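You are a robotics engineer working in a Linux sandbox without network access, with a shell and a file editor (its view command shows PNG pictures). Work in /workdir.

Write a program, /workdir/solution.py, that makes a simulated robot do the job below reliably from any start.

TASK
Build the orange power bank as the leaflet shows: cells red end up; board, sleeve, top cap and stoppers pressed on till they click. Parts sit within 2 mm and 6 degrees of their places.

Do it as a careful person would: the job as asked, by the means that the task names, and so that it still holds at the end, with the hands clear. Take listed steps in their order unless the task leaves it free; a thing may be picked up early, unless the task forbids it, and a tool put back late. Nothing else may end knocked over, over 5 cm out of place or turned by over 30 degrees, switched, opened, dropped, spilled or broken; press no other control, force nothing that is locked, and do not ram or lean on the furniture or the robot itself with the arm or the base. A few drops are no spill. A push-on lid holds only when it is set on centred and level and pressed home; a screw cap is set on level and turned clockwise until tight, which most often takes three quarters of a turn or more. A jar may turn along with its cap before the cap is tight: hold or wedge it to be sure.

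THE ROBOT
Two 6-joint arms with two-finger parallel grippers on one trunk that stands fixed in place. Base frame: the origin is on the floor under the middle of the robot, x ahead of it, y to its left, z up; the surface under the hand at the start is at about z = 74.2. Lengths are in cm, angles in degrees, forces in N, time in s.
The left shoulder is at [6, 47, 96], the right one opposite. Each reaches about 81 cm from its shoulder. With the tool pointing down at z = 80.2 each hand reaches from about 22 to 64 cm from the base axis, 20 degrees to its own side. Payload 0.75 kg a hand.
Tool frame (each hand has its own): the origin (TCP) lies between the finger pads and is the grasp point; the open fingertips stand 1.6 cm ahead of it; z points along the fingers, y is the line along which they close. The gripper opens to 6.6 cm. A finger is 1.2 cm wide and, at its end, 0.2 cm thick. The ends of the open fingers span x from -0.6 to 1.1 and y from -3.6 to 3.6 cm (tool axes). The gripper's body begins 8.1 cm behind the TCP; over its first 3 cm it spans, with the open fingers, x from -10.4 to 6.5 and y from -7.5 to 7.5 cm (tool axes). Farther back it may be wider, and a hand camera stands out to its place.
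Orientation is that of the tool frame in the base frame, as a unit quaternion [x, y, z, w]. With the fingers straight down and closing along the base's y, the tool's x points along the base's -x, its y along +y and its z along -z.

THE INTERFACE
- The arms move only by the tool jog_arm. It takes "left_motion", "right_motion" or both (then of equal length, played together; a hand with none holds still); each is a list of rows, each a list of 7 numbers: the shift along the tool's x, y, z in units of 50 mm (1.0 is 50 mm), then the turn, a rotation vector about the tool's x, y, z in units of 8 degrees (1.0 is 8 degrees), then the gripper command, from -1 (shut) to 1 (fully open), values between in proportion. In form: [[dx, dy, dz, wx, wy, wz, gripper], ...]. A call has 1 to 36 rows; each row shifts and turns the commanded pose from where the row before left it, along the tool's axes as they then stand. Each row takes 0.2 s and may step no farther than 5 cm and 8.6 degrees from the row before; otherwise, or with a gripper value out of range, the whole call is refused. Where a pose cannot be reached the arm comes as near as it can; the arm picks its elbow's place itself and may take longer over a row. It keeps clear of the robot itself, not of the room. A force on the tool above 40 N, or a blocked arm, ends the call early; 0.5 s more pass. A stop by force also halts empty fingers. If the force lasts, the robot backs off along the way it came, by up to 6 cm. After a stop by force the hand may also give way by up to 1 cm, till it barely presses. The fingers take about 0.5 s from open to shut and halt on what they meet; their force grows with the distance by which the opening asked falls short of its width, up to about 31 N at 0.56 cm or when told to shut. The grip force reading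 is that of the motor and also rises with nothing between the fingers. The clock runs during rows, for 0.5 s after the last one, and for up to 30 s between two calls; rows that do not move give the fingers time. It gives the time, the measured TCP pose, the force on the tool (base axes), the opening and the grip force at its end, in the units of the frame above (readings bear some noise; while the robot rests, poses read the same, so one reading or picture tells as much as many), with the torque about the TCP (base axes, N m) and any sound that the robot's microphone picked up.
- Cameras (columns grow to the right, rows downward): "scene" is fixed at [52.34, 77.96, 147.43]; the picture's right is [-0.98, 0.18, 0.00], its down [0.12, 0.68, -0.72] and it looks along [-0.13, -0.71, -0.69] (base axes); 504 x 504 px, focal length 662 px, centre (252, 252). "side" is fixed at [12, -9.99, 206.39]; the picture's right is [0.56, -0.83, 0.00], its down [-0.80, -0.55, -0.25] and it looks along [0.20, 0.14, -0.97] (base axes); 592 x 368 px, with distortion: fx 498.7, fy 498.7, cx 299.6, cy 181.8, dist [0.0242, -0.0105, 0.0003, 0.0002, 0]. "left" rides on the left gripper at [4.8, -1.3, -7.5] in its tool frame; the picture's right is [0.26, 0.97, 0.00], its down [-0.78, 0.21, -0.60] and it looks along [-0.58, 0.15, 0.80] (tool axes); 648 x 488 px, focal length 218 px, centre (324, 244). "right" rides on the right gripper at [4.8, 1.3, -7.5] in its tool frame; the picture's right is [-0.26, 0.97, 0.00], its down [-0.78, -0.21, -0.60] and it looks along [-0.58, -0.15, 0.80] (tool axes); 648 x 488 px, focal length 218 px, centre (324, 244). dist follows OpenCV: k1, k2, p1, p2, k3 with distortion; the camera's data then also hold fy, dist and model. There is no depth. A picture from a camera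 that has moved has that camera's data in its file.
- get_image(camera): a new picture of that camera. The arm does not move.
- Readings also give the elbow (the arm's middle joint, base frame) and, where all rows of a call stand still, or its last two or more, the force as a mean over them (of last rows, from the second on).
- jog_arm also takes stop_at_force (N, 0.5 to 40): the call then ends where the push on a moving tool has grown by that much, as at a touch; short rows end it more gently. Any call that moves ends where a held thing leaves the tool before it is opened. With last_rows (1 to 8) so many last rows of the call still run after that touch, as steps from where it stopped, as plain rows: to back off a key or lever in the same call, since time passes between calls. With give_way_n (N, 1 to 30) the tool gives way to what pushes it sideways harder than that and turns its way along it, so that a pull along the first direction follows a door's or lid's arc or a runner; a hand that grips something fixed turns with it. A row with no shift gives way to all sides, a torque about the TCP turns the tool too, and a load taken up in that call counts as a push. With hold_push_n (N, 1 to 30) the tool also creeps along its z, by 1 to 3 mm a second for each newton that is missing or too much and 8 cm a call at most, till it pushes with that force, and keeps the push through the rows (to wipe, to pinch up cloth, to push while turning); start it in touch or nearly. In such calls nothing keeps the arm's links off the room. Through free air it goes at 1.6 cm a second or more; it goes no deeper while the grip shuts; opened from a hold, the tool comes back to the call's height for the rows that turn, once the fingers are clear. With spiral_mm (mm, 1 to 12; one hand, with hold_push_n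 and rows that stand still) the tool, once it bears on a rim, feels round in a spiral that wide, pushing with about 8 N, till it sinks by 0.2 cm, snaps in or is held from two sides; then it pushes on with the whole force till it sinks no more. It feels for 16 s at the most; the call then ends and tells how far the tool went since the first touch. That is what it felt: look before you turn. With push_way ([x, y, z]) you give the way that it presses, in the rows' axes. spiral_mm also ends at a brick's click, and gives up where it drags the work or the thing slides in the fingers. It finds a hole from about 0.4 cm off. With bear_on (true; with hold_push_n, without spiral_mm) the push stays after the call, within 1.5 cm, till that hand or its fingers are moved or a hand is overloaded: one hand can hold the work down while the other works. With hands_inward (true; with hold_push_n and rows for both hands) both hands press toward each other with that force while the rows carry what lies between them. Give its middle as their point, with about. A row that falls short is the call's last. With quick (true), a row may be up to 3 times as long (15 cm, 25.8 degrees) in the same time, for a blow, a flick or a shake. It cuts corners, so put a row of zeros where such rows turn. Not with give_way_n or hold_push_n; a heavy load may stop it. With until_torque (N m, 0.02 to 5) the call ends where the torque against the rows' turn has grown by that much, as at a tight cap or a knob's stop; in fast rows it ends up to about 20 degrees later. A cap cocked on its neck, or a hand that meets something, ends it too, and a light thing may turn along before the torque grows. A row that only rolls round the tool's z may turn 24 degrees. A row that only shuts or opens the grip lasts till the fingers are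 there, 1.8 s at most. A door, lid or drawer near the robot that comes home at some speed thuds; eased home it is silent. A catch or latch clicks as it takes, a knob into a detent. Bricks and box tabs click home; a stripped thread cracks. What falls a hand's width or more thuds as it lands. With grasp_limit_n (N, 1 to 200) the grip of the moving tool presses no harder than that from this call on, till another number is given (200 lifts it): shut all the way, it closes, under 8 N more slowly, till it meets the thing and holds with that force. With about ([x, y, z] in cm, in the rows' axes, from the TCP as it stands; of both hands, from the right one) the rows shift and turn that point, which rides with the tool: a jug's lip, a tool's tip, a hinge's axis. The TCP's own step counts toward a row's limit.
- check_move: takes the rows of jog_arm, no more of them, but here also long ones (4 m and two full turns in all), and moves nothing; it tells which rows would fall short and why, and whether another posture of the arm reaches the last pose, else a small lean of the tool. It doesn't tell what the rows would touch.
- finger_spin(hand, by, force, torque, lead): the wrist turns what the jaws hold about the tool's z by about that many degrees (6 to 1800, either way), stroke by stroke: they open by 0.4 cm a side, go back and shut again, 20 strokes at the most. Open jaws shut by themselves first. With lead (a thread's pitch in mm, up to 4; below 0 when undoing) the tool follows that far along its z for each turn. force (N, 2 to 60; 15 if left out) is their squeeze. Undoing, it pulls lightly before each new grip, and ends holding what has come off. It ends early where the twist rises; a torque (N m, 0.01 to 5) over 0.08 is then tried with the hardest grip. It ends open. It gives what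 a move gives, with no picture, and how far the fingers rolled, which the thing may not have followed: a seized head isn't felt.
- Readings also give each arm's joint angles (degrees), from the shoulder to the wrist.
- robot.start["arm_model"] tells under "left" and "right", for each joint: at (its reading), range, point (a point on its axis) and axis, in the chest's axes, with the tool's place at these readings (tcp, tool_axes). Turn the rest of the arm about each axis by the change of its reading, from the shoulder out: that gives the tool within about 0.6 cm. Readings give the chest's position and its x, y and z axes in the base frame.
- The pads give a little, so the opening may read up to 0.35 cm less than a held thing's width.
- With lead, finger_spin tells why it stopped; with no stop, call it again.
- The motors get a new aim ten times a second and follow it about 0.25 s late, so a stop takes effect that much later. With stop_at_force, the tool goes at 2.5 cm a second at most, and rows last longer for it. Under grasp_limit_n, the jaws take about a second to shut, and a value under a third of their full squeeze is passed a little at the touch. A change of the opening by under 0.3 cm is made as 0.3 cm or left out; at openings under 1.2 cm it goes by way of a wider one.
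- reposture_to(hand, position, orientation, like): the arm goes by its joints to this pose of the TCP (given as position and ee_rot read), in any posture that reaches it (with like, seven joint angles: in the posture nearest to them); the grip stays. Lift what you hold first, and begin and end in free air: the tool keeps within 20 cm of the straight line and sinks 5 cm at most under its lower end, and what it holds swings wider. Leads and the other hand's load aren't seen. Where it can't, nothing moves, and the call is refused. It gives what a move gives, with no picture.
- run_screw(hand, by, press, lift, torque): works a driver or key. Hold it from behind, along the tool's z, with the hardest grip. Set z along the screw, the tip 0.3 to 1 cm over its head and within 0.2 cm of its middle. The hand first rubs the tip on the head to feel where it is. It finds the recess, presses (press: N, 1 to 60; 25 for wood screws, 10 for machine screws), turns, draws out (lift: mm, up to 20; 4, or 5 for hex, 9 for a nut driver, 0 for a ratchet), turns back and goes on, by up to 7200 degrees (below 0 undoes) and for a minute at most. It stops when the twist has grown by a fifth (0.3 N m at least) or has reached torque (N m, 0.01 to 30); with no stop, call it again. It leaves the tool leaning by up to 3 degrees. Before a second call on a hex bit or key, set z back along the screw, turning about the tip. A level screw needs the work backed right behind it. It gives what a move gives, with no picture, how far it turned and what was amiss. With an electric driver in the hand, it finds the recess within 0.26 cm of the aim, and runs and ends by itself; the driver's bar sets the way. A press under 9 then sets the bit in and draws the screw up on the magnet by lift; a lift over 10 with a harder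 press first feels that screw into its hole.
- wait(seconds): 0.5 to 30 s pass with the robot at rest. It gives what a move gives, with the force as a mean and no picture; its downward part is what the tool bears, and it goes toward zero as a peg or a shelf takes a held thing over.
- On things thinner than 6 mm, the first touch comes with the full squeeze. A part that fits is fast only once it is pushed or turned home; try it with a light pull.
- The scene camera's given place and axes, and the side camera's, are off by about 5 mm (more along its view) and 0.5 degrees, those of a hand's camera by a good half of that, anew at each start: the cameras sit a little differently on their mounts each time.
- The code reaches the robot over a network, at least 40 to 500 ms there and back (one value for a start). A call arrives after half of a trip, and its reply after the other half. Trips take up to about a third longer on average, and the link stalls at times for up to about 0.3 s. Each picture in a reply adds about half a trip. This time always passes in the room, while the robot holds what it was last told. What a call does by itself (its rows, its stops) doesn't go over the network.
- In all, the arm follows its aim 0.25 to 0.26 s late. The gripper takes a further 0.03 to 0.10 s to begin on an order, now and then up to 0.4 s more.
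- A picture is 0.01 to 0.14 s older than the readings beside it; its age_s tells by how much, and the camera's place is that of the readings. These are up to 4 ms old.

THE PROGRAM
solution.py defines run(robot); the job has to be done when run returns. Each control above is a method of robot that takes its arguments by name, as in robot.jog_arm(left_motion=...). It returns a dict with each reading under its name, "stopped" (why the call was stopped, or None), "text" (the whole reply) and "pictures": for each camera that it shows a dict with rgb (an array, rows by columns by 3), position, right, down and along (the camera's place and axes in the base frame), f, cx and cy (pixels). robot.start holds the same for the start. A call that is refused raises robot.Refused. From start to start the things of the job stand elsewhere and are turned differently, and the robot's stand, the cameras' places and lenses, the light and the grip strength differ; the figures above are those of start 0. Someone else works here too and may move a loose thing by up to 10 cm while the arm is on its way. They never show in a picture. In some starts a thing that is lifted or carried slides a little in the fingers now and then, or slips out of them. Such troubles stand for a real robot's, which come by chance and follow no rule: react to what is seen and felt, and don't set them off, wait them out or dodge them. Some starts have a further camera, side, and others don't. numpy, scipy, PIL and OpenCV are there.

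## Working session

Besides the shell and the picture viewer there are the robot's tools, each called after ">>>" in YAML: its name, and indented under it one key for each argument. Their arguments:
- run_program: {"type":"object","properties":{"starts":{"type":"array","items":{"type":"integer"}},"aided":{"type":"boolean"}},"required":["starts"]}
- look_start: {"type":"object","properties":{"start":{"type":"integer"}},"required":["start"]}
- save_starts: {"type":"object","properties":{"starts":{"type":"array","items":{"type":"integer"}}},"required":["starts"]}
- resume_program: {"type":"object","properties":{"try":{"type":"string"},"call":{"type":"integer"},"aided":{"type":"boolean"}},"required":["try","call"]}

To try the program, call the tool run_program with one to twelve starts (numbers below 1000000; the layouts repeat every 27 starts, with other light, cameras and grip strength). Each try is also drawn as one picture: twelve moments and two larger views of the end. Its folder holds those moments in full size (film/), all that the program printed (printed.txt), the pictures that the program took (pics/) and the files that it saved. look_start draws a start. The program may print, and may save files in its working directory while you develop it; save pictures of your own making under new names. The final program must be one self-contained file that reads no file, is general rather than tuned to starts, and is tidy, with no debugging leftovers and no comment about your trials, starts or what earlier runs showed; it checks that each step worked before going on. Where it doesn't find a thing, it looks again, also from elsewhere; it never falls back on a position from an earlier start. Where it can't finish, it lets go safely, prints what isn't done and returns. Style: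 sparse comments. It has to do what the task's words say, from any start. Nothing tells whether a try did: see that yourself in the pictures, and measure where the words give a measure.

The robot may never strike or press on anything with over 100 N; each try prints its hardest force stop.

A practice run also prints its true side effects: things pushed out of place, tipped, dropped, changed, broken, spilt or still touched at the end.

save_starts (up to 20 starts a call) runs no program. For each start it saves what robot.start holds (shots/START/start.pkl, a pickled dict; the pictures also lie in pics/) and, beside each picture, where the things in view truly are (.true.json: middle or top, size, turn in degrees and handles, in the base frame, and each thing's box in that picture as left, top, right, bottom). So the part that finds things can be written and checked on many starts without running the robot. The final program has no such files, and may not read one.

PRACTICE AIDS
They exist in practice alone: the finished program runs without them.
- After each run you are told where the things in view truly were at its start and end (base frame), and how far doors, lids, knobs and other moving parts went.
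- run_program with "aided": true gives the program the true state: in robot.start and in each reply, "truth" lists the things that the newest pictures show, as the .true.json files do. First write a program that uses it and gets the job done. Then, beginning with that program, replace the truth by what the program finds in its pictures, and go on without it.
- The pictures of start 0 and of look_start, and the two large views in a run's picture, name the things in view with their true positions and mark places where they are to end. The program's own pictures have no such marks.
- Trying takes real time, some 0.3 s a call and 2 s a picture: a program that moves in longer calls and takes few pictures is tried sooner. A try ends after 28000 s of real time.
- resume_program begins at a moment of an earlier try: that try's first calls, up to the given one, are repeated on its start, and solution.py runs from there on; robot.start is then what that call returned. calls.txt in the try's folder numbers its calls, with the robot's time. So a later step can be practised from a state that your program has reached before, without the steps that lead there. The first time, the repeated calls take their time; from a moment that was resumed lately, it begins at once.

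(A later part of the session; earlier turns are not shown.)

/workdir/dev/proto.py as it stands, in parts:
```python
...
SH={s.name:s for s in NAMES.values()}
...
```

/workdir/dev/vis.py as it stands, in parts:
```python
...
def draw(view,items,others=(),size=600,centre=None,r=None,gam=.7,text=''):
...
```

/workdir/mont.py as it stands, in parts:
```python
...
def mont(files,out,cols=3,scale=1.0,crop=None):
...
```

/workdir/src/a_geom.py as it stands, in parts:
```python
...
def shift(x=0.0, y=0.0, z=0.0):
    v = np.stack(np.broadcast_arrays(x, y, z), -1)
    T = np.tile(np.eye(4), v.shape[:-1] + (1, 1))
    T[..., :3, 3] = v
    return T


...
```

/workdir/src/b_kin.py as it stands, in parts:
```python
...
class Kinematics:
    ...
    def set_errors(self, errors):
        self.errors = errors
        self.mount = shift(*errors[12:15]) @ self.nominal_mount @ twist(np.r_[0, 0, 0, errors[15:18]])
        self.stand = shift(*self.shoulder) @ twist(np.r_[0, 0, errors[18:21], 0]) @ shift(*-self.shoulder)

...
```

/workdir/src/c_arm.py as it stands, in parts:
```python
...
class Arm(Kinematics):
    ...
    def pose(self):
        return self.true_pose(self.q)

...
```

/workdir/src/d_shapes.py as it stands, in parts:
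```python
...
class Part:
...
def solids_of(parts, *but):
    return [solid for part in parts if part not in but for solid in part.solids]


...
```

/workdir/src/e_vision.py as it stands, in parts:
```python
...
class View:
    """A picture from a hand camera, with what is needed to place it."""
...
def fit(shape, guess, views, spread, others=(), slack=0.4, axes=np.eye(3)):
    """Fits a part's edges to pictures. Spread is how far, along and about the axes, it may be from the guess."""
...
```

```bash
cd /workdir; cat src/h_hand.py src/j_task.py dev/proto.py dev/t4.py dev/harness.py
```

```text
from g_plan import *  #DEV


# ---------------------------------------------------------------- handling

class Lost(Failed):
    """Something is not where it was believed to be."""


class Hand(Arm):
    """An arm that looks, and that keeps itself and what it holds clear of the things on the table."""

    def __init__(self, robot, side, table):
        super().__init__(robot, side)
        self.table = table
        self.held = self.hold = self.grasp = None

    def look(self):
        view = View(self, self.robot.get_image(camera=self.side)["pictures"][self.side])
        if self.held:
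            self.held.pose = self.pose @ self.hold
        self.table.last_view = view
        log_view(self, view)  #DBG
        return view

    def clouds(self):
        clouds = hand_clouds(max(self.grip, self.opening))
        if self.held:
            clouds.append((apply(self.hold, self.held.shape.surface), 0.0))
        return clouds

    def travel(self, goal, floor=MAT_Z, margin=1.2):
        path = route(self, goal, self.clouds(), self.table.solids(self.held), floor, 2.5 if self.held else 4.0, margin)
        if not self.follow(path, rest=1):
            raise Lost("the arm was stopped on its way")

    def close_in(self, goal, point, way, tolerance=0.1):
        """Covers the last centimetre to a pose along a way, correcting as it goes."""
        place = apply(goal, point)[0]
        if not self.line(self.poised(goal, point, -way)):
            raise Lost("the hand met something")
        self.nudge(point, place - 0.5 * way)
        for _ in range(3):
            miss = self.nudge(point, place)
            if norm(miss) < tolerance:
                break
        return miss

    def see(self, part, view):
        """Corrects a loose part's pose by a close picture."""
        level = [0.04, 0.01, 0.01]
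        spread = [0.6, 0.6, *level, 0.01 if part.shape is CELL and part.pose[2, 2] > 0.7 else 0.2]
        result = fit(part.shape, part.pose, [view], spread, self.table.solids(part), 0.5)
        show(view, part.shape, result, self.table.solids(part), "see", part.pose)  #DBG
        if result.support < 0.5 or result.count < 25:
            raise Lost(f"the {part.shape.name} is not where it was")
        part.pose = result.pose

    def see_held(self, view):
        """Finds how the part sits in the fingers."""
        part, best = self.held, None
        pivot = shift(*TIP - [0, 0, 0.5])
        for lean, slide in [(0, 0), (0, 0.5), (10, 0.2), (-10, 0.2), (22, 0.2), (-22, 0.2), (0, 1.0)]:
            guess = view.tool @ pivot @ shift(z=slide) @ turn(1, lean * DEG) @ inv(pivot) @ self.hold
            result = fit(part.shape, guess, [view], [0.25, 0.06, 0.15, 0.02, 0.1, 0.02], self.table.solids(part),
                         0.4, view.tool[:3, :3])
            if best is None or result.support > best.support + 0.03:
                best = result
            if best.support > 0.68:
                break
        show(view, part.shape, best, self.table.solids(part), "held", view.tool @ self.hold)  #DBG
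        if best.support < 0.45:
            raise Lost(f"the {part.shape.name} is not in the fingers")
        part.pose, self.hold = best.pose, inv(view.tool) @ best.pose

    def pick(self, part, grasp):
        self.grip = grasp.opening
        for _ in range(2):
            before = part.pose
            self.travel(part.pose @ grasp.pose @ shift(z=-BACK_OFF))
            self.see(part, self.look())
            if norm(gap(before @ grasp.pose, part.pose @ grasp.pose)[:3]) < 0.5:
                break
        goal = part.pose @ grasp.pose
        miss = self.close_in(goal, TIP, goal[:3, 2])
        seen = untwist(inv(self.pose) @ goal)
        self.set_grip(0)
        note("  grip", miss, seen[3:] / DEG, self.opening, self.grip_force)  #DBG
        if not -0.45 < self.opening - grasp.width < 0.25:
            self.set_grip(grasp.opening)
            self.line(self.pose @ shift(z=-BACK_OFF))
            raise Lost(f"the fingers missed the {part.shape.name}")
        # The fingers centre the part and turn it square.
        self.held, self.grasp, self.hold = part, grasp, twist(seen * [1, 0, 1, 0, 1, 0]) @ inv(grasp.pose)
        part.seat = None
        if not self.line(raised(self.pose, 2.5)):
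            raise Lost(f"the {part.shape.name} did not come up")
        self.see_held(self.look())

    def release(self, gape=1.2):
        """Opens the fingers a little and backs away."""
        part, self.held = self.held, None
        part.pose = self.pose @ self.hold
        self.set_grip(self.grasp.width + gape)
        self.line(self.pose @ shift(z=-2.0))
        self.grip = WIDE if self.grasp.width > 0.5 else self.grip
        self.line(self.pose @ shift(z=2.0 - BACK_OFF - 0.5))

    def put_down(self, goal):
        part = self.held
        self.travel(raised(goal, 2.0) @ inv(self.hold))
        self.see_held(self.look())
        point = pos(self.hold @ shift(*part.shape.middle))
        self.close_in(raised(goal, 0.25) @ inv(self.hold), point, -UP, 0.25)
        self.nudge(point, self.place_of(point) - (pos(self.pose @ self.hold)[2] - pos(goal)[2] + 0.1) * UP, learn=0)
        self.release(1.8)
        part.pose = resting(part.shape, part.pose, MAT_Z)
        self.see(part, self.look())
from h_hand import *  #DEV


# ---------------------------------------------------------------- the job

# Per step: the part, its seat on the carrier, how far above the seat it first has to fit,
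# how far above it clears the stack, and whether it clicks.
Step = collections.namedtuple("Step", "name shape seat entry above clicks")
STEPS = ([Step(f"cell {k + 1}", CELL, shift(*HOLES[hole], 0.48), 1.92, 1.92, False)
          for k, hole in enumerate((1, 0, 2, 4, 3, 5))]
         + [Step("contact frame", FRAME, shift(z=6.5), 0.5, 0.5, False),
            Step("board", BOARD, shift(z=7.52), 0.25, 0.25, True),
            Step("sleeve", SLEEVE, shift(z=0.4), 6.95, 8.8, True),
            Step("top cap", CAP, shift(z=8.65), 0.45, 0.45, True)]
         + [Step(f"stopper {k + 1}", STOPPER, shift(*port, 9.15), 0.5, 0.5, True) for k, port in enumerate(PORTS)])
# What each part is lined up with; the first of them bears it.
GUIDES = {CELL: (CARRIER, CELL), FRAME: (CARRIER, CELL), BOARD: (FRAME,), SLEEVE: (FRAME, BOARD),
          CAP: (SLEEVE,), STOPPER: (CAP, SLEEVE)}


def spins(pose, shape):
    """The poses in which an upright part looks the same."""
    return pose @ turn(2, np.arange(0, 360, 15 if shape is CELL else 180) * DEG)


class Builder:
    def __init__(self, robot, table):
        self.table = table
        self.left, self.right = Hand(robot, "left", table), Hand(robot, "right", table)

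    def guides(self, step):
        return [part for shape in GUIDES[step.shape] for part in self.table.built() if part.shape is shape]

    def seat_pose(self, step, seat):
        """Where a seat is, going by the part that bears it."""
        base = self.guides(step)[0]
        frame = base.pose @ inv(base.seat)
        return placed(*pos(frame)[:2], MAT_Z, yaw_of(frame)) @ shift(z=pos(frame)[2] - MAT_Z) @ seat

    def see_stack(self, parts, view):
        """Follows the stack where it has slid to, by some of its parts."""
        pose = self.table.carrier.pose
        shape, others = merged(parts, pose), self.table.solids(*parts)
        result = fit(shape, pose, [view], [0.5, 0.5, 0.015, 0.001, 0.001, 0.1], others, 0.45)
        show(view, shape, result, others, "stack", pose)  #DBG
        if result.support < 0.42 or result.count < 25:
            raise Lost("the stack is not where it was")
        move = gap(pose, result.pose)
        self.table.move_stack(nudged(pose, pos(pose), move * [1, 1, 0, 0, 0, 1]))

    def lookout(self, step, over):
        """A pose near the one over the seat from which the stack is seen past the held part."""
        hand, pose = self.left, self.table.carrier.pose
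        shape = merged(self.guides(step), pose)
        back = -unit(over[:3, 0] * [1, 1, 0])
        offsets = np.array([back * far + UP * high for far in (0, 2, 4, 6) for high in (0, 2.0)])
        poses = shift(*offsets.T) @ over
        costs = strain(hand, poses) / 20 + norm(offsets) / 25
        costs[clearance(poses, hand.clouds(), self.table.solids(hand.held), MAT_Z) < 0.7] += 10
        others = self.table.solids(hand.held, *self.guides(step))
        for k in np.flatnonzero(np.isfinite(costs)):
            held = [solid.moved(poses[k] @ hand.hold) for solid in hand.held.shape.solids]
            points = edges_in_sight(shape, pose, self.table.last_view.moved_to(poses[k]), others + held)[0]
            costs[k] -= np.log(len(points) + 10)
        return poses[costs.argmin()]

    def enter(self, step, seat):
        """Lines the held part up over its seat and starts it in."""
        hand = self.left
        for _ in range(6):
            over = raised(self.seat_pose(step, seat), step.above + 1.3) @ inv(hand.hold)
            hand.travel(self.lookout(step, over))
            view = hand.look()
            hand.see_held(view)
            self.see_stack(self.guides(step), view)
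            goal, point = self.seat_pose(step, seat), pos(hand.hold)
            hand.travel(raised(goal, step.above + 1.5) @ inv(hand.hold), margin=0.5)
            for _ in range(3):
                miss = hand.close_in(raised(goal, step.entry + 0.2) @ inv(hand.hold), point, -UP, 0.09)
                if norm(miss[:2]) < 0.12:
                    break
            depth = min(step.entry + 0.1, 0.5)
            miss2 = hand.nudge(point, pos(raised(goal, step.entry - depth)), learn=0)
            note("  enter", miss, miss2, hand.force)  #DBG
            if miss2[2] < 0.5 * depth or step.entry < 0.3:
                return
            hand.line(raised(hand.pose, 1.2))
        raise Failed(f"the {step.name} does not go in")

    def lower(self, step, seat):
        """Takes the part down to its seat, or as far as the fingers have room."""
        hand = self.left
        height = pos(hand.pose @ hand.hold)[2] - pos(self.seat_pose(step, seat))[2]
        poses = shift(z=-np.arange(0.0, max(height, 0) + 0.15, 0.15)[1:]) @ hand.pose
        if step.shape is CELL:
            room = clearance(poses, hand_clouds(hand.opening + 0.5), self.table.solids(hand.held))
            poses = poses[np.minimum.accumulate(room) > 0.08]
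        if len(poses):
            hand.line(poses[-1], 0.45, learn=0, stop_at_force=14)
        note("  lower", pos(inv(self.seat_pose(step, seat)) @ hand.pose @ hand.hold), hand.force, hand.stopped)  #DBG

    def install(self, step, part):
        hand = self.left
        seats = spins(step.seat, step.shape)
        plan = plan_move(hand, part, self.seat_pose(step, seats), self.table.solids(part),
                         (0.0, 0.6, 1.25) if step.shape is CELL else (0.0,))
        seat = seats[plan.goal]
        note("==", step.name, "%.1f" % plan.cost, "lean %.0f" % (np.arccos(-plan.grasp.pose[2, 2]) / DEG))  #DBG
        hand.pick(part, plan.grasp)
        clicks = hand.clicks
        self.enter(step, seat)
        self.lower(step, seat)
        if step.clicks:
            hand.press(pos(hand.hold), lambda: hand.clicks > clicks)
        note("  rest", pos(inv(self.seat_pose(step, seat)) @ hand.pose @ hand.hold), hand.force)  #DBG
        hand.release(0.6 if step.shape is CELL else 1.2)
        if step.shape is CELL:
            part.pose = self.seat_pose(step, seat)
        view = hand.look()
        result = fit(part.shape, part.pose, [view], [0.2, 0.2, 0.3, 0.03, 0.03, 0.03], self.table.solids(part), 0.5)
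        show(view, part.shape, result, self.table.solids(part), "after", self.seat_pose(step, seat))  #DBG
        part.pose = self.seat_pose(step, seat)
        if step.shape is not CELL:
            part.pose = nudged(part.pose, pos(part.pose), gap(part.pose, result.pose) * [1, 1, 0, 0, 0, 1])
        part.seat = seat
from t4 import *
from j_task import *
import e_vision
SURVEY = np.array([
    [25, 14, 107, 18, 73, 4], [26, -2, 135, 32, 57, -7], [-4, -1, 133, 24, 48, -42], [37, 33, 78, -21, 84, -62],
    [34, 22, 100, -28, 77, -86], [27, 21, 102, -33, 47, -143], [53, 38, 68, -25, 64, -99], [49, 55, 40, -32, 85, -53],
    [56, 48, 53, 19, 89, 16], [45, 52, 46, 25, 76, 91], [43, 38, 69, -1, 41, 133], [47, 31, 82, 19, 45, 118],
    [27, 14, 112, 29, 41, 75], [3, 2, 119, 9, 38, 134]]) * DEG
class Table:
    def __init__(s): s.parts=[];s.fix=[prism(20,120,60,84,at=(7,0))]
    def solids(s,*but): return solids_of(s.parts,*but)+s.fix
    def built(s): return [p for p in s.parts if p.seat is not None]
    @property
    def carrier(s): return s.parts[0]
    def move_stack(s,pose):
        M=pose@inv(s.carrier.pose)
        for p in s.built(): p.pose=M@p.pose
SH={s.name:s for s in NAMES.values()}
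Shape.__reduce__=lambda s:(shape_named,(s.name,))
def shape_named(n): return SH[n]
def save(B,name):
    B.count=e_vision.COUNT[0];pickle.dump(B,open(f'state_{name}.pkl','wb'));print('saved',name,'call',B.left.robot.n,flush=True)
def resume(robot,path):
    B=pickle.load(open('/workdir/runs/'+path,'rb'));B.left.robot=B.right.robot=Proxy(robot,B.left.robot.n);e_vision.COUNT[0]=B.count;return B
def begin(robot):
    tb=Table();B=Builder(Proxy(robot),tb);L=B.left;B.right.line(shift(22,-35,110)@DOWN,4);V=[]
    for q in SURVEY:
        L.follow(L.sweep(L.q,q,4),rest=1);V.append(L.look())
    calibrate(L,V);tb.parts,_=aided_parts(L,V,int(os.getcwd().split('start')[1].split('_')[0]));recalibrate(L,V,tb.parts)
    tb.carrier.seat=np.eye(4);tb.carrier.pose=resting(CARRIER,tb.carrier.pose,MAT_Z)
    return B
from vis import *
from harness import *
from g_plan import *
def truth_parts(layout):
    P=[Part(NAMES[t['name']],tr_pose(t,NAMES[t['name']])) for t in pickle.load(open('/workdir/dev/truth.pkl','rb'))[layout%27] if t['name'] in NAMES]
    return P
def aided_parts(L,V,layout):
    P=truth_parts(layout);T0=[p.middle for p in P]
    big=[p for p in P if p.shape in(CARRIER,SLEEVE,CAP)]
    d=[]
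    for p in big:
        T=p.pose
        for sl in(1.2,.5): T=fit(p.shape,T,V,[1,1,1,.03,.03,.05],slack=sl).pose
        d.append(gap(p.middle,T@shift(*p.shape.middle))[:3])
    d=np.median(d,0)
    for p in P: p.pose=shift(*d)@p.pose
    for p in P:
        for sl in(.6,.3): p.pose=fit(p.shape,p.pose,V,[.5,.5,.2,.1,.1,.1],solids_of(P,p),sl).pose
    recalibrate(L,V,P)
    return P,T0
if __name__=='__main__':
    L,R,V,_,n=pickle.load(open(f'runs/{sys.argv[1]}/survey.pkl','rb'));L.set_errors(np.r_[L.errors,0][:19]);U=np.r_[[DEG]*12,1,1,1,[DEG]*3,1]
    np.set_printoptions(precision=2)
    print(L.errors/U);t=time.time()
    P,T0=aided_parts(L,V,int(sys.argv[1].split('start')[1]));print(L.errors/U,time.time()-t);t=time.time()
    recalibrate(L,V,P);print(L.errors/U,time.time()-t);print(np.sqrt(np.diag(np.linalg.inv(L.cal_H)))/U)
    for p,T in zip(P,T0):
        f=fit(p.shape,p.pose,V,[.5,.5,.5,.1,.1,.1],solids_of(P,p));g=gap(T,f.pose@shift(*p.shape.middle));print(p.shape.name,g[:3],g[3:]/DEG,'%.2f'%f.support,f.count)
import os; os.environ['OPENBLAS_NUM_THREADS']='1'
import sys; sys.path[:0]=['/workdir/src','/workdir/dev','/workdir']
import pickle,time,numpy as np,cv2
cv2.setNumThreads(1)
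np.set_printoptions(precision=2,suppress=True,linewidth=170)
class Proxy:
    def __init__(s,robot,n=0): s.r=robot;s.n=n;s.start=robot.start;s.Refused=robot.Refused;s.truth=[];s.last=robot.start
    def __getattr__(s,name):
        if name.startswith('__') or name=='r': raise AttributeError(name)
        f=getattr(s.r,name)
        def g(**kw):
            s.n+=1;out=f(**kw);s.last=out;return out
        return g
    def __getstate__(s): return {'n':s.n}
```

>>> run_program:
  starts: [14]
  aided: true

```text
start 14: the program crashed; ended at 218 s after 145 calls; force stops 0; side effects: bk cell0 is still touched; picture: runs/019_start14/film.png
truly, at the start (base frame, cm): cell carrier middle [42.8, 19.0, 75.4], turned -141.0 degrees; lithium cell middle [53.8, 30.0, 77.4], turned 82.0 degrees; lithium cell middle [54.1, 35.4, 77.4], turned 140.0 degrees; lithium cell middle [56.7, 12.2, 77.4], turned 180.0 degrees; lithium cell middle [31.9, 32.3, 77.4], turned 50.0 degrees; lithium cell middle [31.2, 37.4, 77.4], turned 164.0 degrees; lithium cell middle [36.1, 27.9, 77.4], turned -104.0 degrees; contact frame middle [53.5, 19.2, 74.8], turned 39.0 degrees; charger board middle [31.3, 16.0, 75.7], turned 41.0 degrees; case sleeve middle [44.1, 7.7, 76.8], turned -84.0 degrees; top cap middle [53.5, 45.5, 74.7], turned 95.0 degrees; dust stopper middle [26.1, 33.3, 74.8], turned 60.0 degrees; dust stopper middle [28.8, 5.8, 74.8], turned -98.0 degrees; upper cover middle [28.5, -9.0, 74.7], turned -90.0 degrees; back shell middle [45.5, -9.5, 75.1], turned -90.0 degrees; lower cover middle [28.5, -19.0, 74.7], turned -90.0 degrees
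truly, at the end (base frame, cm): cell carrier middle [42.5, 19.3, 76.3], turned -139.0 degrees; lithium cell middle [45.0, 18.2, 82.7], turned 127.0 degrees; lithium cell middle [44.0, 25.9, 75.1], turned -93.0 degrees; lithium cell middle [41.2, 20.9, 78.2], turned 167.0 degrees; lithium cell middle [40.8, 18.0, 79.1], turned 119.0 degrees; lithium cell middle [44.1, 20.9, 79.1], turned -129.0 degrees; lithium cell middle [42.3, 19.3, 79.1], turned -97.0 degrees; contact frame middle [53.5, 19.2, 74.8], turned 39.0 degrees; charger board middle [31.3, 16.0, 75.7], turned 41.0 degrees; case sleeve middle [44.1, 7.7, 76.8], turned -84.0 degrees; top cap middle [53.5, 45.5, 74.7], turned 95.0 degrees; dust stopper middle [26.1, 33.3, 74.8], turned 60.0 degrees; dust stopper middle [28.8, 5.8, 74.8], turned -98.0 degrees; leaflet middle [75.0, 22.7, 87.3], turned -85.0 degrees; back shell middle [45.5, -9.5, 75.1], turned -90.0 degrees; upper cover middle [28.5, -9.0, 74.7], turned -90.0 degrees
nts allow a turn about the tool's z of: [190.0, -150.0]
   TEXT left joints allow a turn about the tool's z of: [190.0, -150.0]
   TEXT left joints allow a turn about the tool's z of: [190.0, -150.0]
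  enter [-0.01 -0.01 -0.13] [-0.12  0.01  0.14] [-8.8  6.5  2.3]
   TEXT left joints allow a turn about the tool's z of: [190.0, -150.0]
  lower [-0.14  0.1   1.5 ] [-0.7  1.4  0.9] stopped in row 4 (left hand): the force on the tool changed by as much as was asked; the commanded pose now lies on the row's line, as far along as the tool got
  rest [-0.14  0.1   1.5 ] [-0.7  1.4  0.9]
   TEXT left joints allow a turn about the tool's z of: [190.0, -150.0]
   TEXT left joints allow a turn about the tool's z of: [190.0, -150.0]
   TEXT left joints allow a turn about the tool's z of: [200.0, -150.0]
  after cell #34 [ 0.12  0.04 -0.  ] [-0.2  0.5 -0. ] 0.03 86
saved 4 call 135
== cell 6 4.2 lean 12
   TEXT left joints allow a turn about the tool's z of: [120.0, -220.0]
  see cell #35 [ 0.02 -0.05  0.01] [-0.6 -0.4  0. ] 0.72 101
   TEXT left joints allow a turn about the tool's z of: [120.0, -220.0]
   TEXT left joints allow a turn about the tool's z of: [120.0, -220.0]
   TEXT left joints allow a turn about the tool's z of: [120.0, -220.0]
   TEXT left joints allow a turn about the tool's z of: [120.0, -220.0]
  grip [ 0.04  0.06 -0.04] [0.02 0.19 0.17] 1.7 33.3
   TEXT left joints allow a turn about the tool's z of: [120.0, -220.0]
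  held cell #36 [ 0.22 -0.69 -0.07] [-13.8  -4.1  -0. ] 0.88 47
   TEXT left joints allow a turn about the tool's z of: [200.0, -140.0]
  held cell #37 [-0.4   0.02 -0.4 ] [-0.1 -3.6  0.1] 0.56 54
  stack stack #37 [-0.09 -0.04  0.  ] [-0.   0.   1.5] 0.10 486
Traceback (most recent call last):
  File "solution.py", line 6, in run
    B.install(step,P[6-k] if k<6 else P[k+1]);save(B,str(k))
    ~~~~~~~~~^^^^^^^^^^^^^^^^^^^^^^^^^^^^^^^^
  File "/workdir/src/j_task.py", line 111, in install
    self.enter(step, seat)
    ~~~~~~~~~~^^^^^^^^^^^^
  File "/workdir/src/j_task.py", line 75, in enter
    self.see_stack(self.guides(step), view)
    ~~~~~~~~~~~~~~^^^^^^^^^^^^^^^^^^^^^^^^^
  File "/workdir/src/j_task.py", line 47, in see_stack
    raise Lost("the stack is not where it was")
h_hand.Lost: the stack is not where it was
```

View /workdir/start0/pics/000_scene.png

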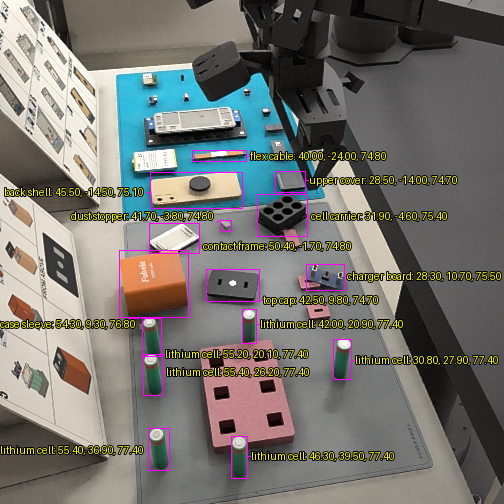

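```bash
cd /workdir; grep -v "joints allow" runs/019_start14/printed.txt | cut -c1-220
```

```text
saved survey call 29
== cell 1 0.6 lean 0
  see cell #15 [0.01 0.01 0.01] [ 0.   0.1 -0. ] 0.69 112
  grip [-0.02 -0.05  0.05] [-0.32  0.18  0.27] 1.7 33.0
  held cell #16 [-0.06  0.08  0.02] [ 0.6 -0.7 -0. ] 0.84 73
  held cell #17 [-0.06  0.02  0.07] [-0.2  0.5 -0. ] 0.86 75
  stack stack #17 [-0.02 -0.02  0.01] [-0. -0. -0.] 0.78 180
  enter [0.06 0.01 0.06] [ 0.01 -0.04 -0.08] [-6.4  5.6  0. ]
  lower [0.04 0.01 0.12] [1.7 1.  9.3] None
  rest [0.04 0.01 0.12] [1.7 1.  9.3]
  after cell #18 [-0.06 -0.01  0.23] [0.4 1.3 0.1] 0.79 92
saved 0 call 49
== cell 2 1.2 lean 6
  see cell #19 [ 0.03 -0.01  0.02] [-0.1  0.1  0. ] 0.69 110
  grip [ 0.06 -0.03  0.03] [-0.04  0.36 -0.06] 1.67 33.1
  held cell #20 [-0.12  0.03  0.05] [-0.4  0.2 -0. ] 0.78 71
  held cell #21 [-0.03 -0.01  0.05] [ 0.   0.3 -0. ] 0.93 71
  stack stack #21 [ 0.12 -0.07  0.01] [ 0.  -0.   0.2] 0.77 257
  enter [-0.02 -0.03  0.11] [-0.09 -0.   -0.12] [-6.7  4.7  0.5]
  lower [ 0.05 -0.04  0.05] [ 1.1 -0.7  6.6] None
  rest [ 0.05 -0.04  0.05] [ 1.1 -0.7  6.6]
  after cell #22 [-0.06 -0.05  0.27] [-0.9  0.2  0.1] 0.75 91
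saved 1 call 71
== cell 3 1.3 lean 6
  see cell #23 [ 0.01 -0.01  0.02] [ 0.1  0.1 -0. ] 0.71 110
  grip [-0.07  0.04 -0.02] [-0.08  0.2  -0.03] 1.7 33.0
  held cell #24 [-0.02  0.01  0.04] [ 0.2 -0.3 -0. ] 0.83 66
  held cell #25 [-0.02 -0.01  0.05] [ 0.1  0.1 -0.1] 0.96 56
  stack stack #25 [-0.03 -0.01  0.01] [ 0. -0.  0.] 0.66 313
  enter [0.01 0.06 0.03] [-0.03  0.02 -0.06] [-7.7  5.1  0.7]
  lower [-0.1  -0.04  0.04] [ 1.3 -0.5 11.1] None
  rest [-0.1  -0.04  0.04] [ 1.3 -0.5 11.1]
  after cell #26 [ 0.06 -0.11  0.26] [-1.1  0.8 -0. ] 0.70 91
saved 2 call 91
== cell 4 3.4 lean 6
  see cell #27 [ 0.08 -0.04  0.01] [ 0.1  0.1 -0. ] 0.81 112
  grip [ 0.07 -0.12 -0.39] [ 0.14  0.13 -0.09] 1.7 32.6
  held cell #28 [ 0.02 -0.   -0.04] [ 0.4 -0.4 -0. ] 0.85 73
  held cell #29 [-0.02 -0.    0.03] [-0.2  0.1 -0.1] 0.80 72
  stack stack #29 [ 0.09 -0.01  0.01] [-0.   0.   0.9] 0.73 370
  enter [-0.02 -0.06  0.03] [0.02 0.   0.05] [-7.5  4.6  0.2]
  lower [-0.04 -0.01  0.01] [0.  0.6 3.9] None
  rest [-0.04 -0.01  0.01] [0.  0.6 3.9]
  after cell #30 [-0.07  0.15  0.3 ] [ 0.7  1.1 -0.2] 0.79 92
saved 3 call 113
== cell 5 4.2 lean 12
  see cell #31 [-0.02 -0.02  0.02] [-0.4 -0.4 -0. ] 0.74 102
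  grip [ 0.02  0.01 -0.  ] [ 0.02  0.32 -0.09] 1.7 33.0
  held cell #32 [ 0.4  -0.64 -0.1 ] [-11.3  -7.3   0.2] 0.90 52
  held cell #33 [ 0.07  0.   -0.  ] [ 0.  -1.   0.1] 0.91 45
  stack stack #33 [ 0.1  -0.05  0.01] [-0.   0.  -0.4] 0.63 479
  enter [-0.01 -0.01 -0.13] [-0.12  0.01  0.14] [-8.8  6.5  2.3]
  lower [-0.14  0.1   1.5 ] [-0.7  1.4  0.9] stopped in row 4 (left hand): the force on the tool changed by as much as was asked; the commanded pose now lies on the row's line, as far along as the tool got
  rest [-0.14  0.1   1.5 ] [-0.7  1.4  0.9]
  after cell #34 [ 0.12  0.04 -0.  ] [-0.2  0.5 -0. ] 0.03 86
saved 4 call 135
== cell 6 4.2 lean 12
  see cell #35 [ 0.02 -0.05  0.01] [-0.6 -0.4  0. ] 0.72 101
  grip [ 0.04  0.06 -0.04] [0.02 0.19 0.17] 1.7 33.3
  held cell #36 [ 0.22 -0.69 -0.07] [-13.8  -4.1  -0. ] 0.88 47
  held cell #37 [-0.4   0.02 -0.4 ] [-0.1 -3.6  0.1] 0.56 54
  stack stack #37 [-0.09 -0.04  0.  ] [-0.   0.   1.5] 0.10 486
Traceback (most recent call last):
  File "solution.py", line 6, in run
    B.install(step,P[6-k] if k<6 else P[k+1]);save(B,str(k))
    ~~~~~~~~~^^^^^^^^^^^^^^^^^^^^^^^^^^^^^^^^
  File "/workdir/src/j_task.py", line 111, in install
    self.enter(step, seat)
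    ~~~~~~~~~~^^^^^^^^^^^^
  File "/workdir/src/j_task.py", line 75, in enter
    self.see_stack(self.guides(step), view)
    ~~~~~~~~~~~~~~^^^^^^^^^^^^^^^^^^^^^^^^^
  File "/workdir/src/j_task.py", line 47, in see_stack
    raise Lost("the stack is not where it was")
h_hand.Lost: the stack is not where it was
```

View /workdir/runs/019_start14/film.png

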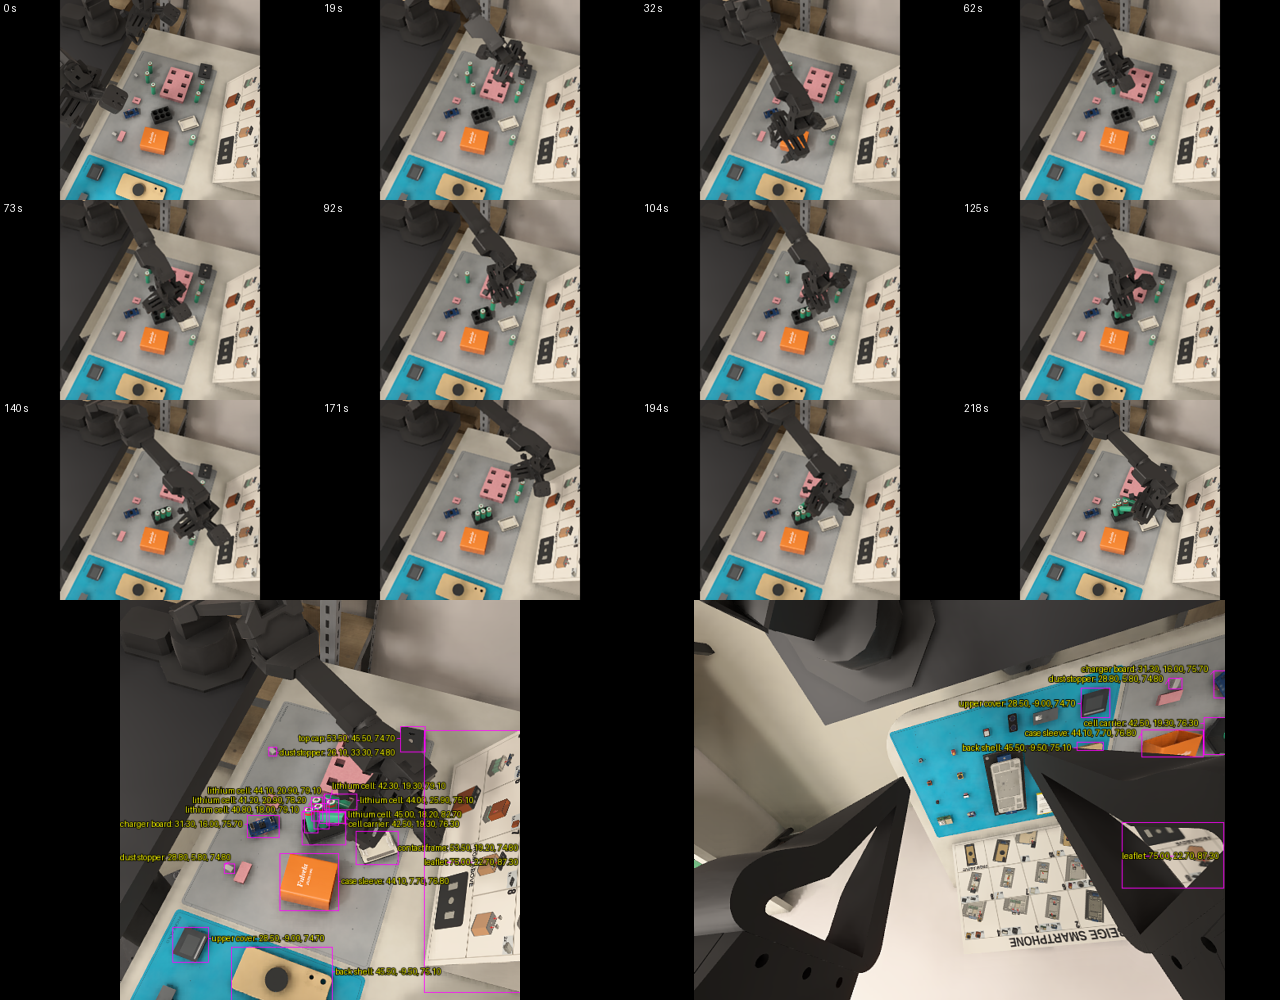

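```bash
cd /workdir; cat mont.py; cat dev/vis.py; python3 - <<'E'
import cv2,numpy as np,glob
fs=['dbg_031_see','dbg_032_held','dbg_033_held','dbg_033_stack','dbg_034_after','dbg_035_see','dbg_036_held','dbg_037_held']
ims=[cv2.resize(cv2.imread(f'runs/019_start14/{f}.jpg'),(450,450)) for f in fs]
cv2.imwrite('v/m.png',np.vstack([np.hstack(ims[:4]),np.hstack(ims[4:])]))
E
```

```text
import sys, cv2, numpy as np
def mont(files,out,cols=3,scale=1.0,crop=None):
    ims=[]
    for f in files:
        im=cv2.imread(f) if isinstance(f,str) else f
        if im is None: continue
        if crop: im=im[crop[1]:crop[3],crop[0]:crop[2]]
        im=cv2.resize(im,None,fx=scale,fy=scale,interpolation=cv2.INTER_CUBIC if scale>1 else cv2.INTER_AREA)
        if isinstance(f,str): cv2.putText(im,'/'.join(f.split('/')[-3:]).replace('/pics',''),(3,12),0,0.4,(0,255,255),1)
        ims.append(im)
    h=max(i.shape[0] for i in ims); w=max(i.shape[1] for i in ims)
    rows=(len(ims)+cols-1)//cols
    M=np.zeros((rows*h,cols*w,3),np.uint8)
    for k,i in enumerate(ims):
        M[(k//cols)*h:(k//cols)*h+i.shape[0],(k%cols)*w:(k%cols)*w+i.shape[1]]=i
    cv2.imwrite(out,M)
def crops(items,out,cols=3,size=600):
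    ims=[]
    for f,cx,cy,r in items:
        im=cv2.imread(f) if isinstance(f,str) else f
        M=np.array([[size/(2*r),0,size/2-(cx)*size/(2*r)],[0,size/(2*r),size/2-(cy)*size/(2*r)]])
        ims.append(cv2.warpAffine(im,M,(size,size),flags=cv2.INTER_CUBIC))
    mont(ims,out,cols)
def plot(series,w=600,h=300,title='',pts=True):
    im=np.full((h,w,3),255,np.uint8)
    X=np.concatenate([np.asarray(s[0],float) for s in series]);Y=np.concatenate([np.asarray(s[1],float) for s in series])
    x0,x1,y0,y1=X.min(),X.max()+1e-9,Y.min(),Y.max()+1e-9
    f=lambda x,y:(int(45+(x-x0)/(x1-x0)*(w-55)),int(h-20-(y-y0)/(y1-y0)*(h-40)))
    for t in np.linspace(0,1,5):
        y=y0+t*(y1-y0);cv2.line(im,f(x0,y),f(x1,y),(225,225,225));cv2.putText(im,'%.2f'%y,(0,f(x0,y)[1]+4),0,.38,(0,0,0))
        x=x0+t*(x1-x0);cv2.putText(im,'%.2f'%x,(f(x,y0)[0]-25,h-4),0,.38,(0,0,0))
    cols=[(200,0,0),(0,0,220),(0,150,0),(0,140,255),(150,0,150),(120,120,0)]
    for k,(x,y) in enumerate(series):
        P=[f(a,b) for a,b in zip(x,y)]
        cv2.polylines(im,[np.array(P)],False,cols[k%6],1,cv2.LINE_AA)
        if pts:
            for p in P: cv2.circle(im,p,2,cols[k%6],-1)
    cv2.putText(im,title,(60,12),0,.45,(0,0,0))
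    return im
import os; os.environ['OPENBLAS_NUM_THREADS']='1'
import sys; sys.path[:0]=['/workdir/src','/workdir/dev','/workdir']
from e_vision import *
from mont import *
import pickle,time
np.set_printoptions(precision=2,suppress=True,linewidth=170)
def oldviews(run,cal):
    import meas
    L,C=meas.views(run,cal);K=Kinematics(pickle.load(open(f'runs/{cal}/start.pkl','rb')),'left');K.set_errors(pickle.load(open(f'runs/{cal}/kba.pkl','rb'))[0][:18])
    V=[]
    for l,c in zip(L,C):
        K.q=K.readings_for(c@inv(K.mount));K.opening=l['read']['left_opening'];V.append(View(K,l['pic']))
    return V,L
def draw(view,items,others=(),size=600,centre=None,r=None,gam=.7,text=''):
    im=(255*(view.rgb[...,::-1]/255.)**gam).astype(np.uint8)
    if r is None:
        sh,T=items[0];px=view.project(apply(T,sh.samples[:,0]));centre=(px.max(0)+px.min(0))/2;r=min(np.ptp(px,axis=0).max()*.62+4,330)
    s=size/(2*r);M=np.array([[s,0,size/2-centre[0]*s],[0,s,size/2-centre[1]*s]])
    o=cv2.warpAffine(im,M,(size,size),flags=cv2.INTER_CUBIC)
    for sh,T in items:
        P,A,cue,_=edges_in_sight(sh,T,view,others)
        if len(P)<1: continue
        P=apply(T,P);n,off,pl=measure_edges(view,P,A@T[:3,:3].T,cue,2)
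        for p,e,w in zip(view.project(P),off,pl):
            c=M@[*p,1];cv2.circle(o,(int(c[0]*8),int(c[1]*8)),12,(0,255,0) if w>0 and abs(e)<.7 else (0,255,255) if w>0 else (0,0,255),-1,cv2.LINE_AA,3)
    cv2.putText(o,text,(3,16),0,.55,(255,0,255),2)
    return o
def tr_pose(t,shape):
    yaw=t['yaw']*DEG;R=turn(2,yaw)@turn(0,t['tilt']*DEG)
    return make_pose(t['centre'],R[:3,:3])@shift(*-shape.middle)
NAMES={'cell carrier':CARRIER,'lithium cell':CELL,'contact frame':FRAME,'charger board':BOARD,'case sleeve':SLEEVE,'top cap':CAP,'dust stopper':STOPPER}
```

View /workdir/v/m.png

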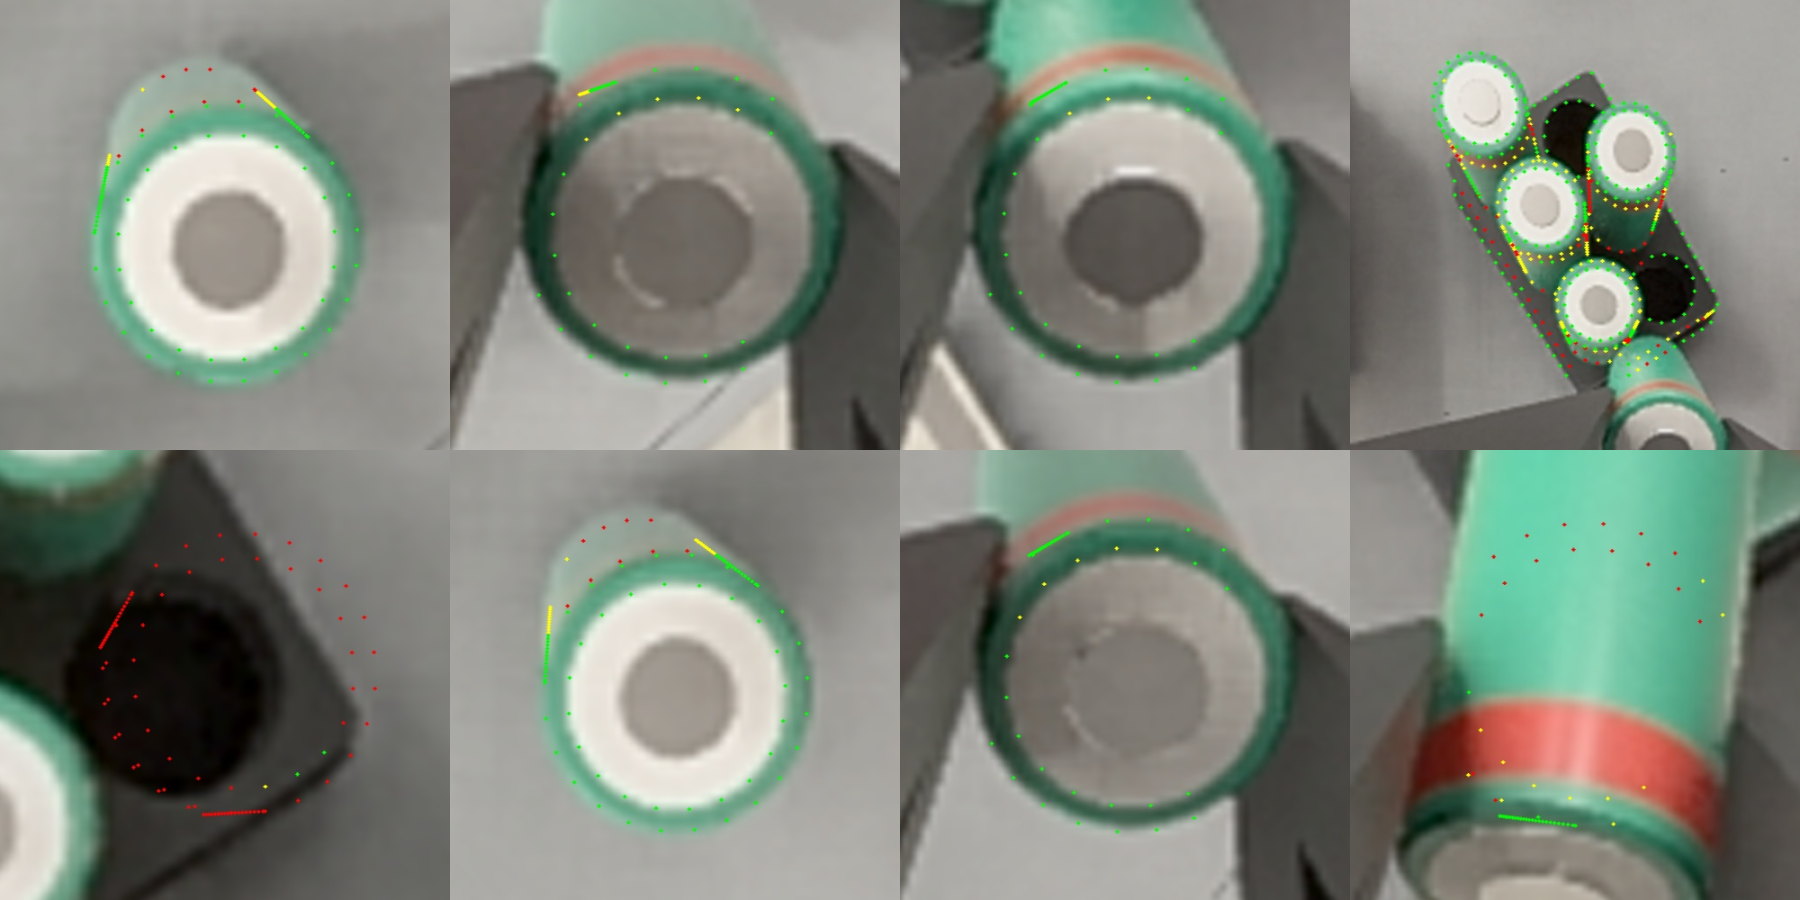

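```bash
cd /workdir; cat > dev/replay.py <<'E'
from proto import *
def load(run,n):
    d=pickle.load(open(f'/workdir/runs/{run}/view{n:03d}.pkl','rb'))
    B=pickle.load(open(f'/workdir/runs/{run}/state_survey.pkl','rb'));arm=B.left if d['side']=='left' else B.right
    arm.set_errors(d['errors']);arm.q=d['q'];arm.opening=d['opening']
    v=View(arm,dict(rgb=cv2.imdecode(d['png'],1),f=d.get('f',None) or B.table.last_view.matrix[0,0],cx=324,cy=244))
    parts=[Part(SH[n],T) for n,T in d['parts']]
    return v,parts,(parts[d['held']] if d['held'] is not None else None)
E
cat > dev/r1.py <<'E'
from replay import *
ims=[]
for n in (16,20,24,28,32,36):
    v,P,h=load('019_start14',n)
    r=fit(h.shape,h.pose,[v],[0.25,0.06,0.15,0.02,0.1,0.02],solids_of(P,h),0.4,v.tool[:3,:3])
    print(n,r.support,r.count,gap(h.middle,r.pose@shift(*h.shape.middle)))
    ims.append(draw(v,[(h.shape,r.pose)],solids_of(P,h),500))
mont(ims,'v/m.png',3)
E
python3 dev/r1.py
```

```text
16 0.8419671249303071 73 [-0.06  0.08  0.02  0.01 -0.01 -0.  ]
20 0.7842065678694841 71 [-0.12  0.03  0.05 -0.01  0.   -0.  ]
24 0.831615488573584 66 [-0.02  0.01  0.04  0.   -0.   -0.  ]
28 0.8456955242399358 73 [ 0.02 -0.   -0.04  0.01 -0.01 -0.  ]
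32 0.6636555890722028 61 [-0.04  0.04 -0.04  0.01  0.01  0.  ]
36 0.5809191137269148 60 [ 0.05 -0.2  -0.1  -0.08 -0.02 -0.  ]
```

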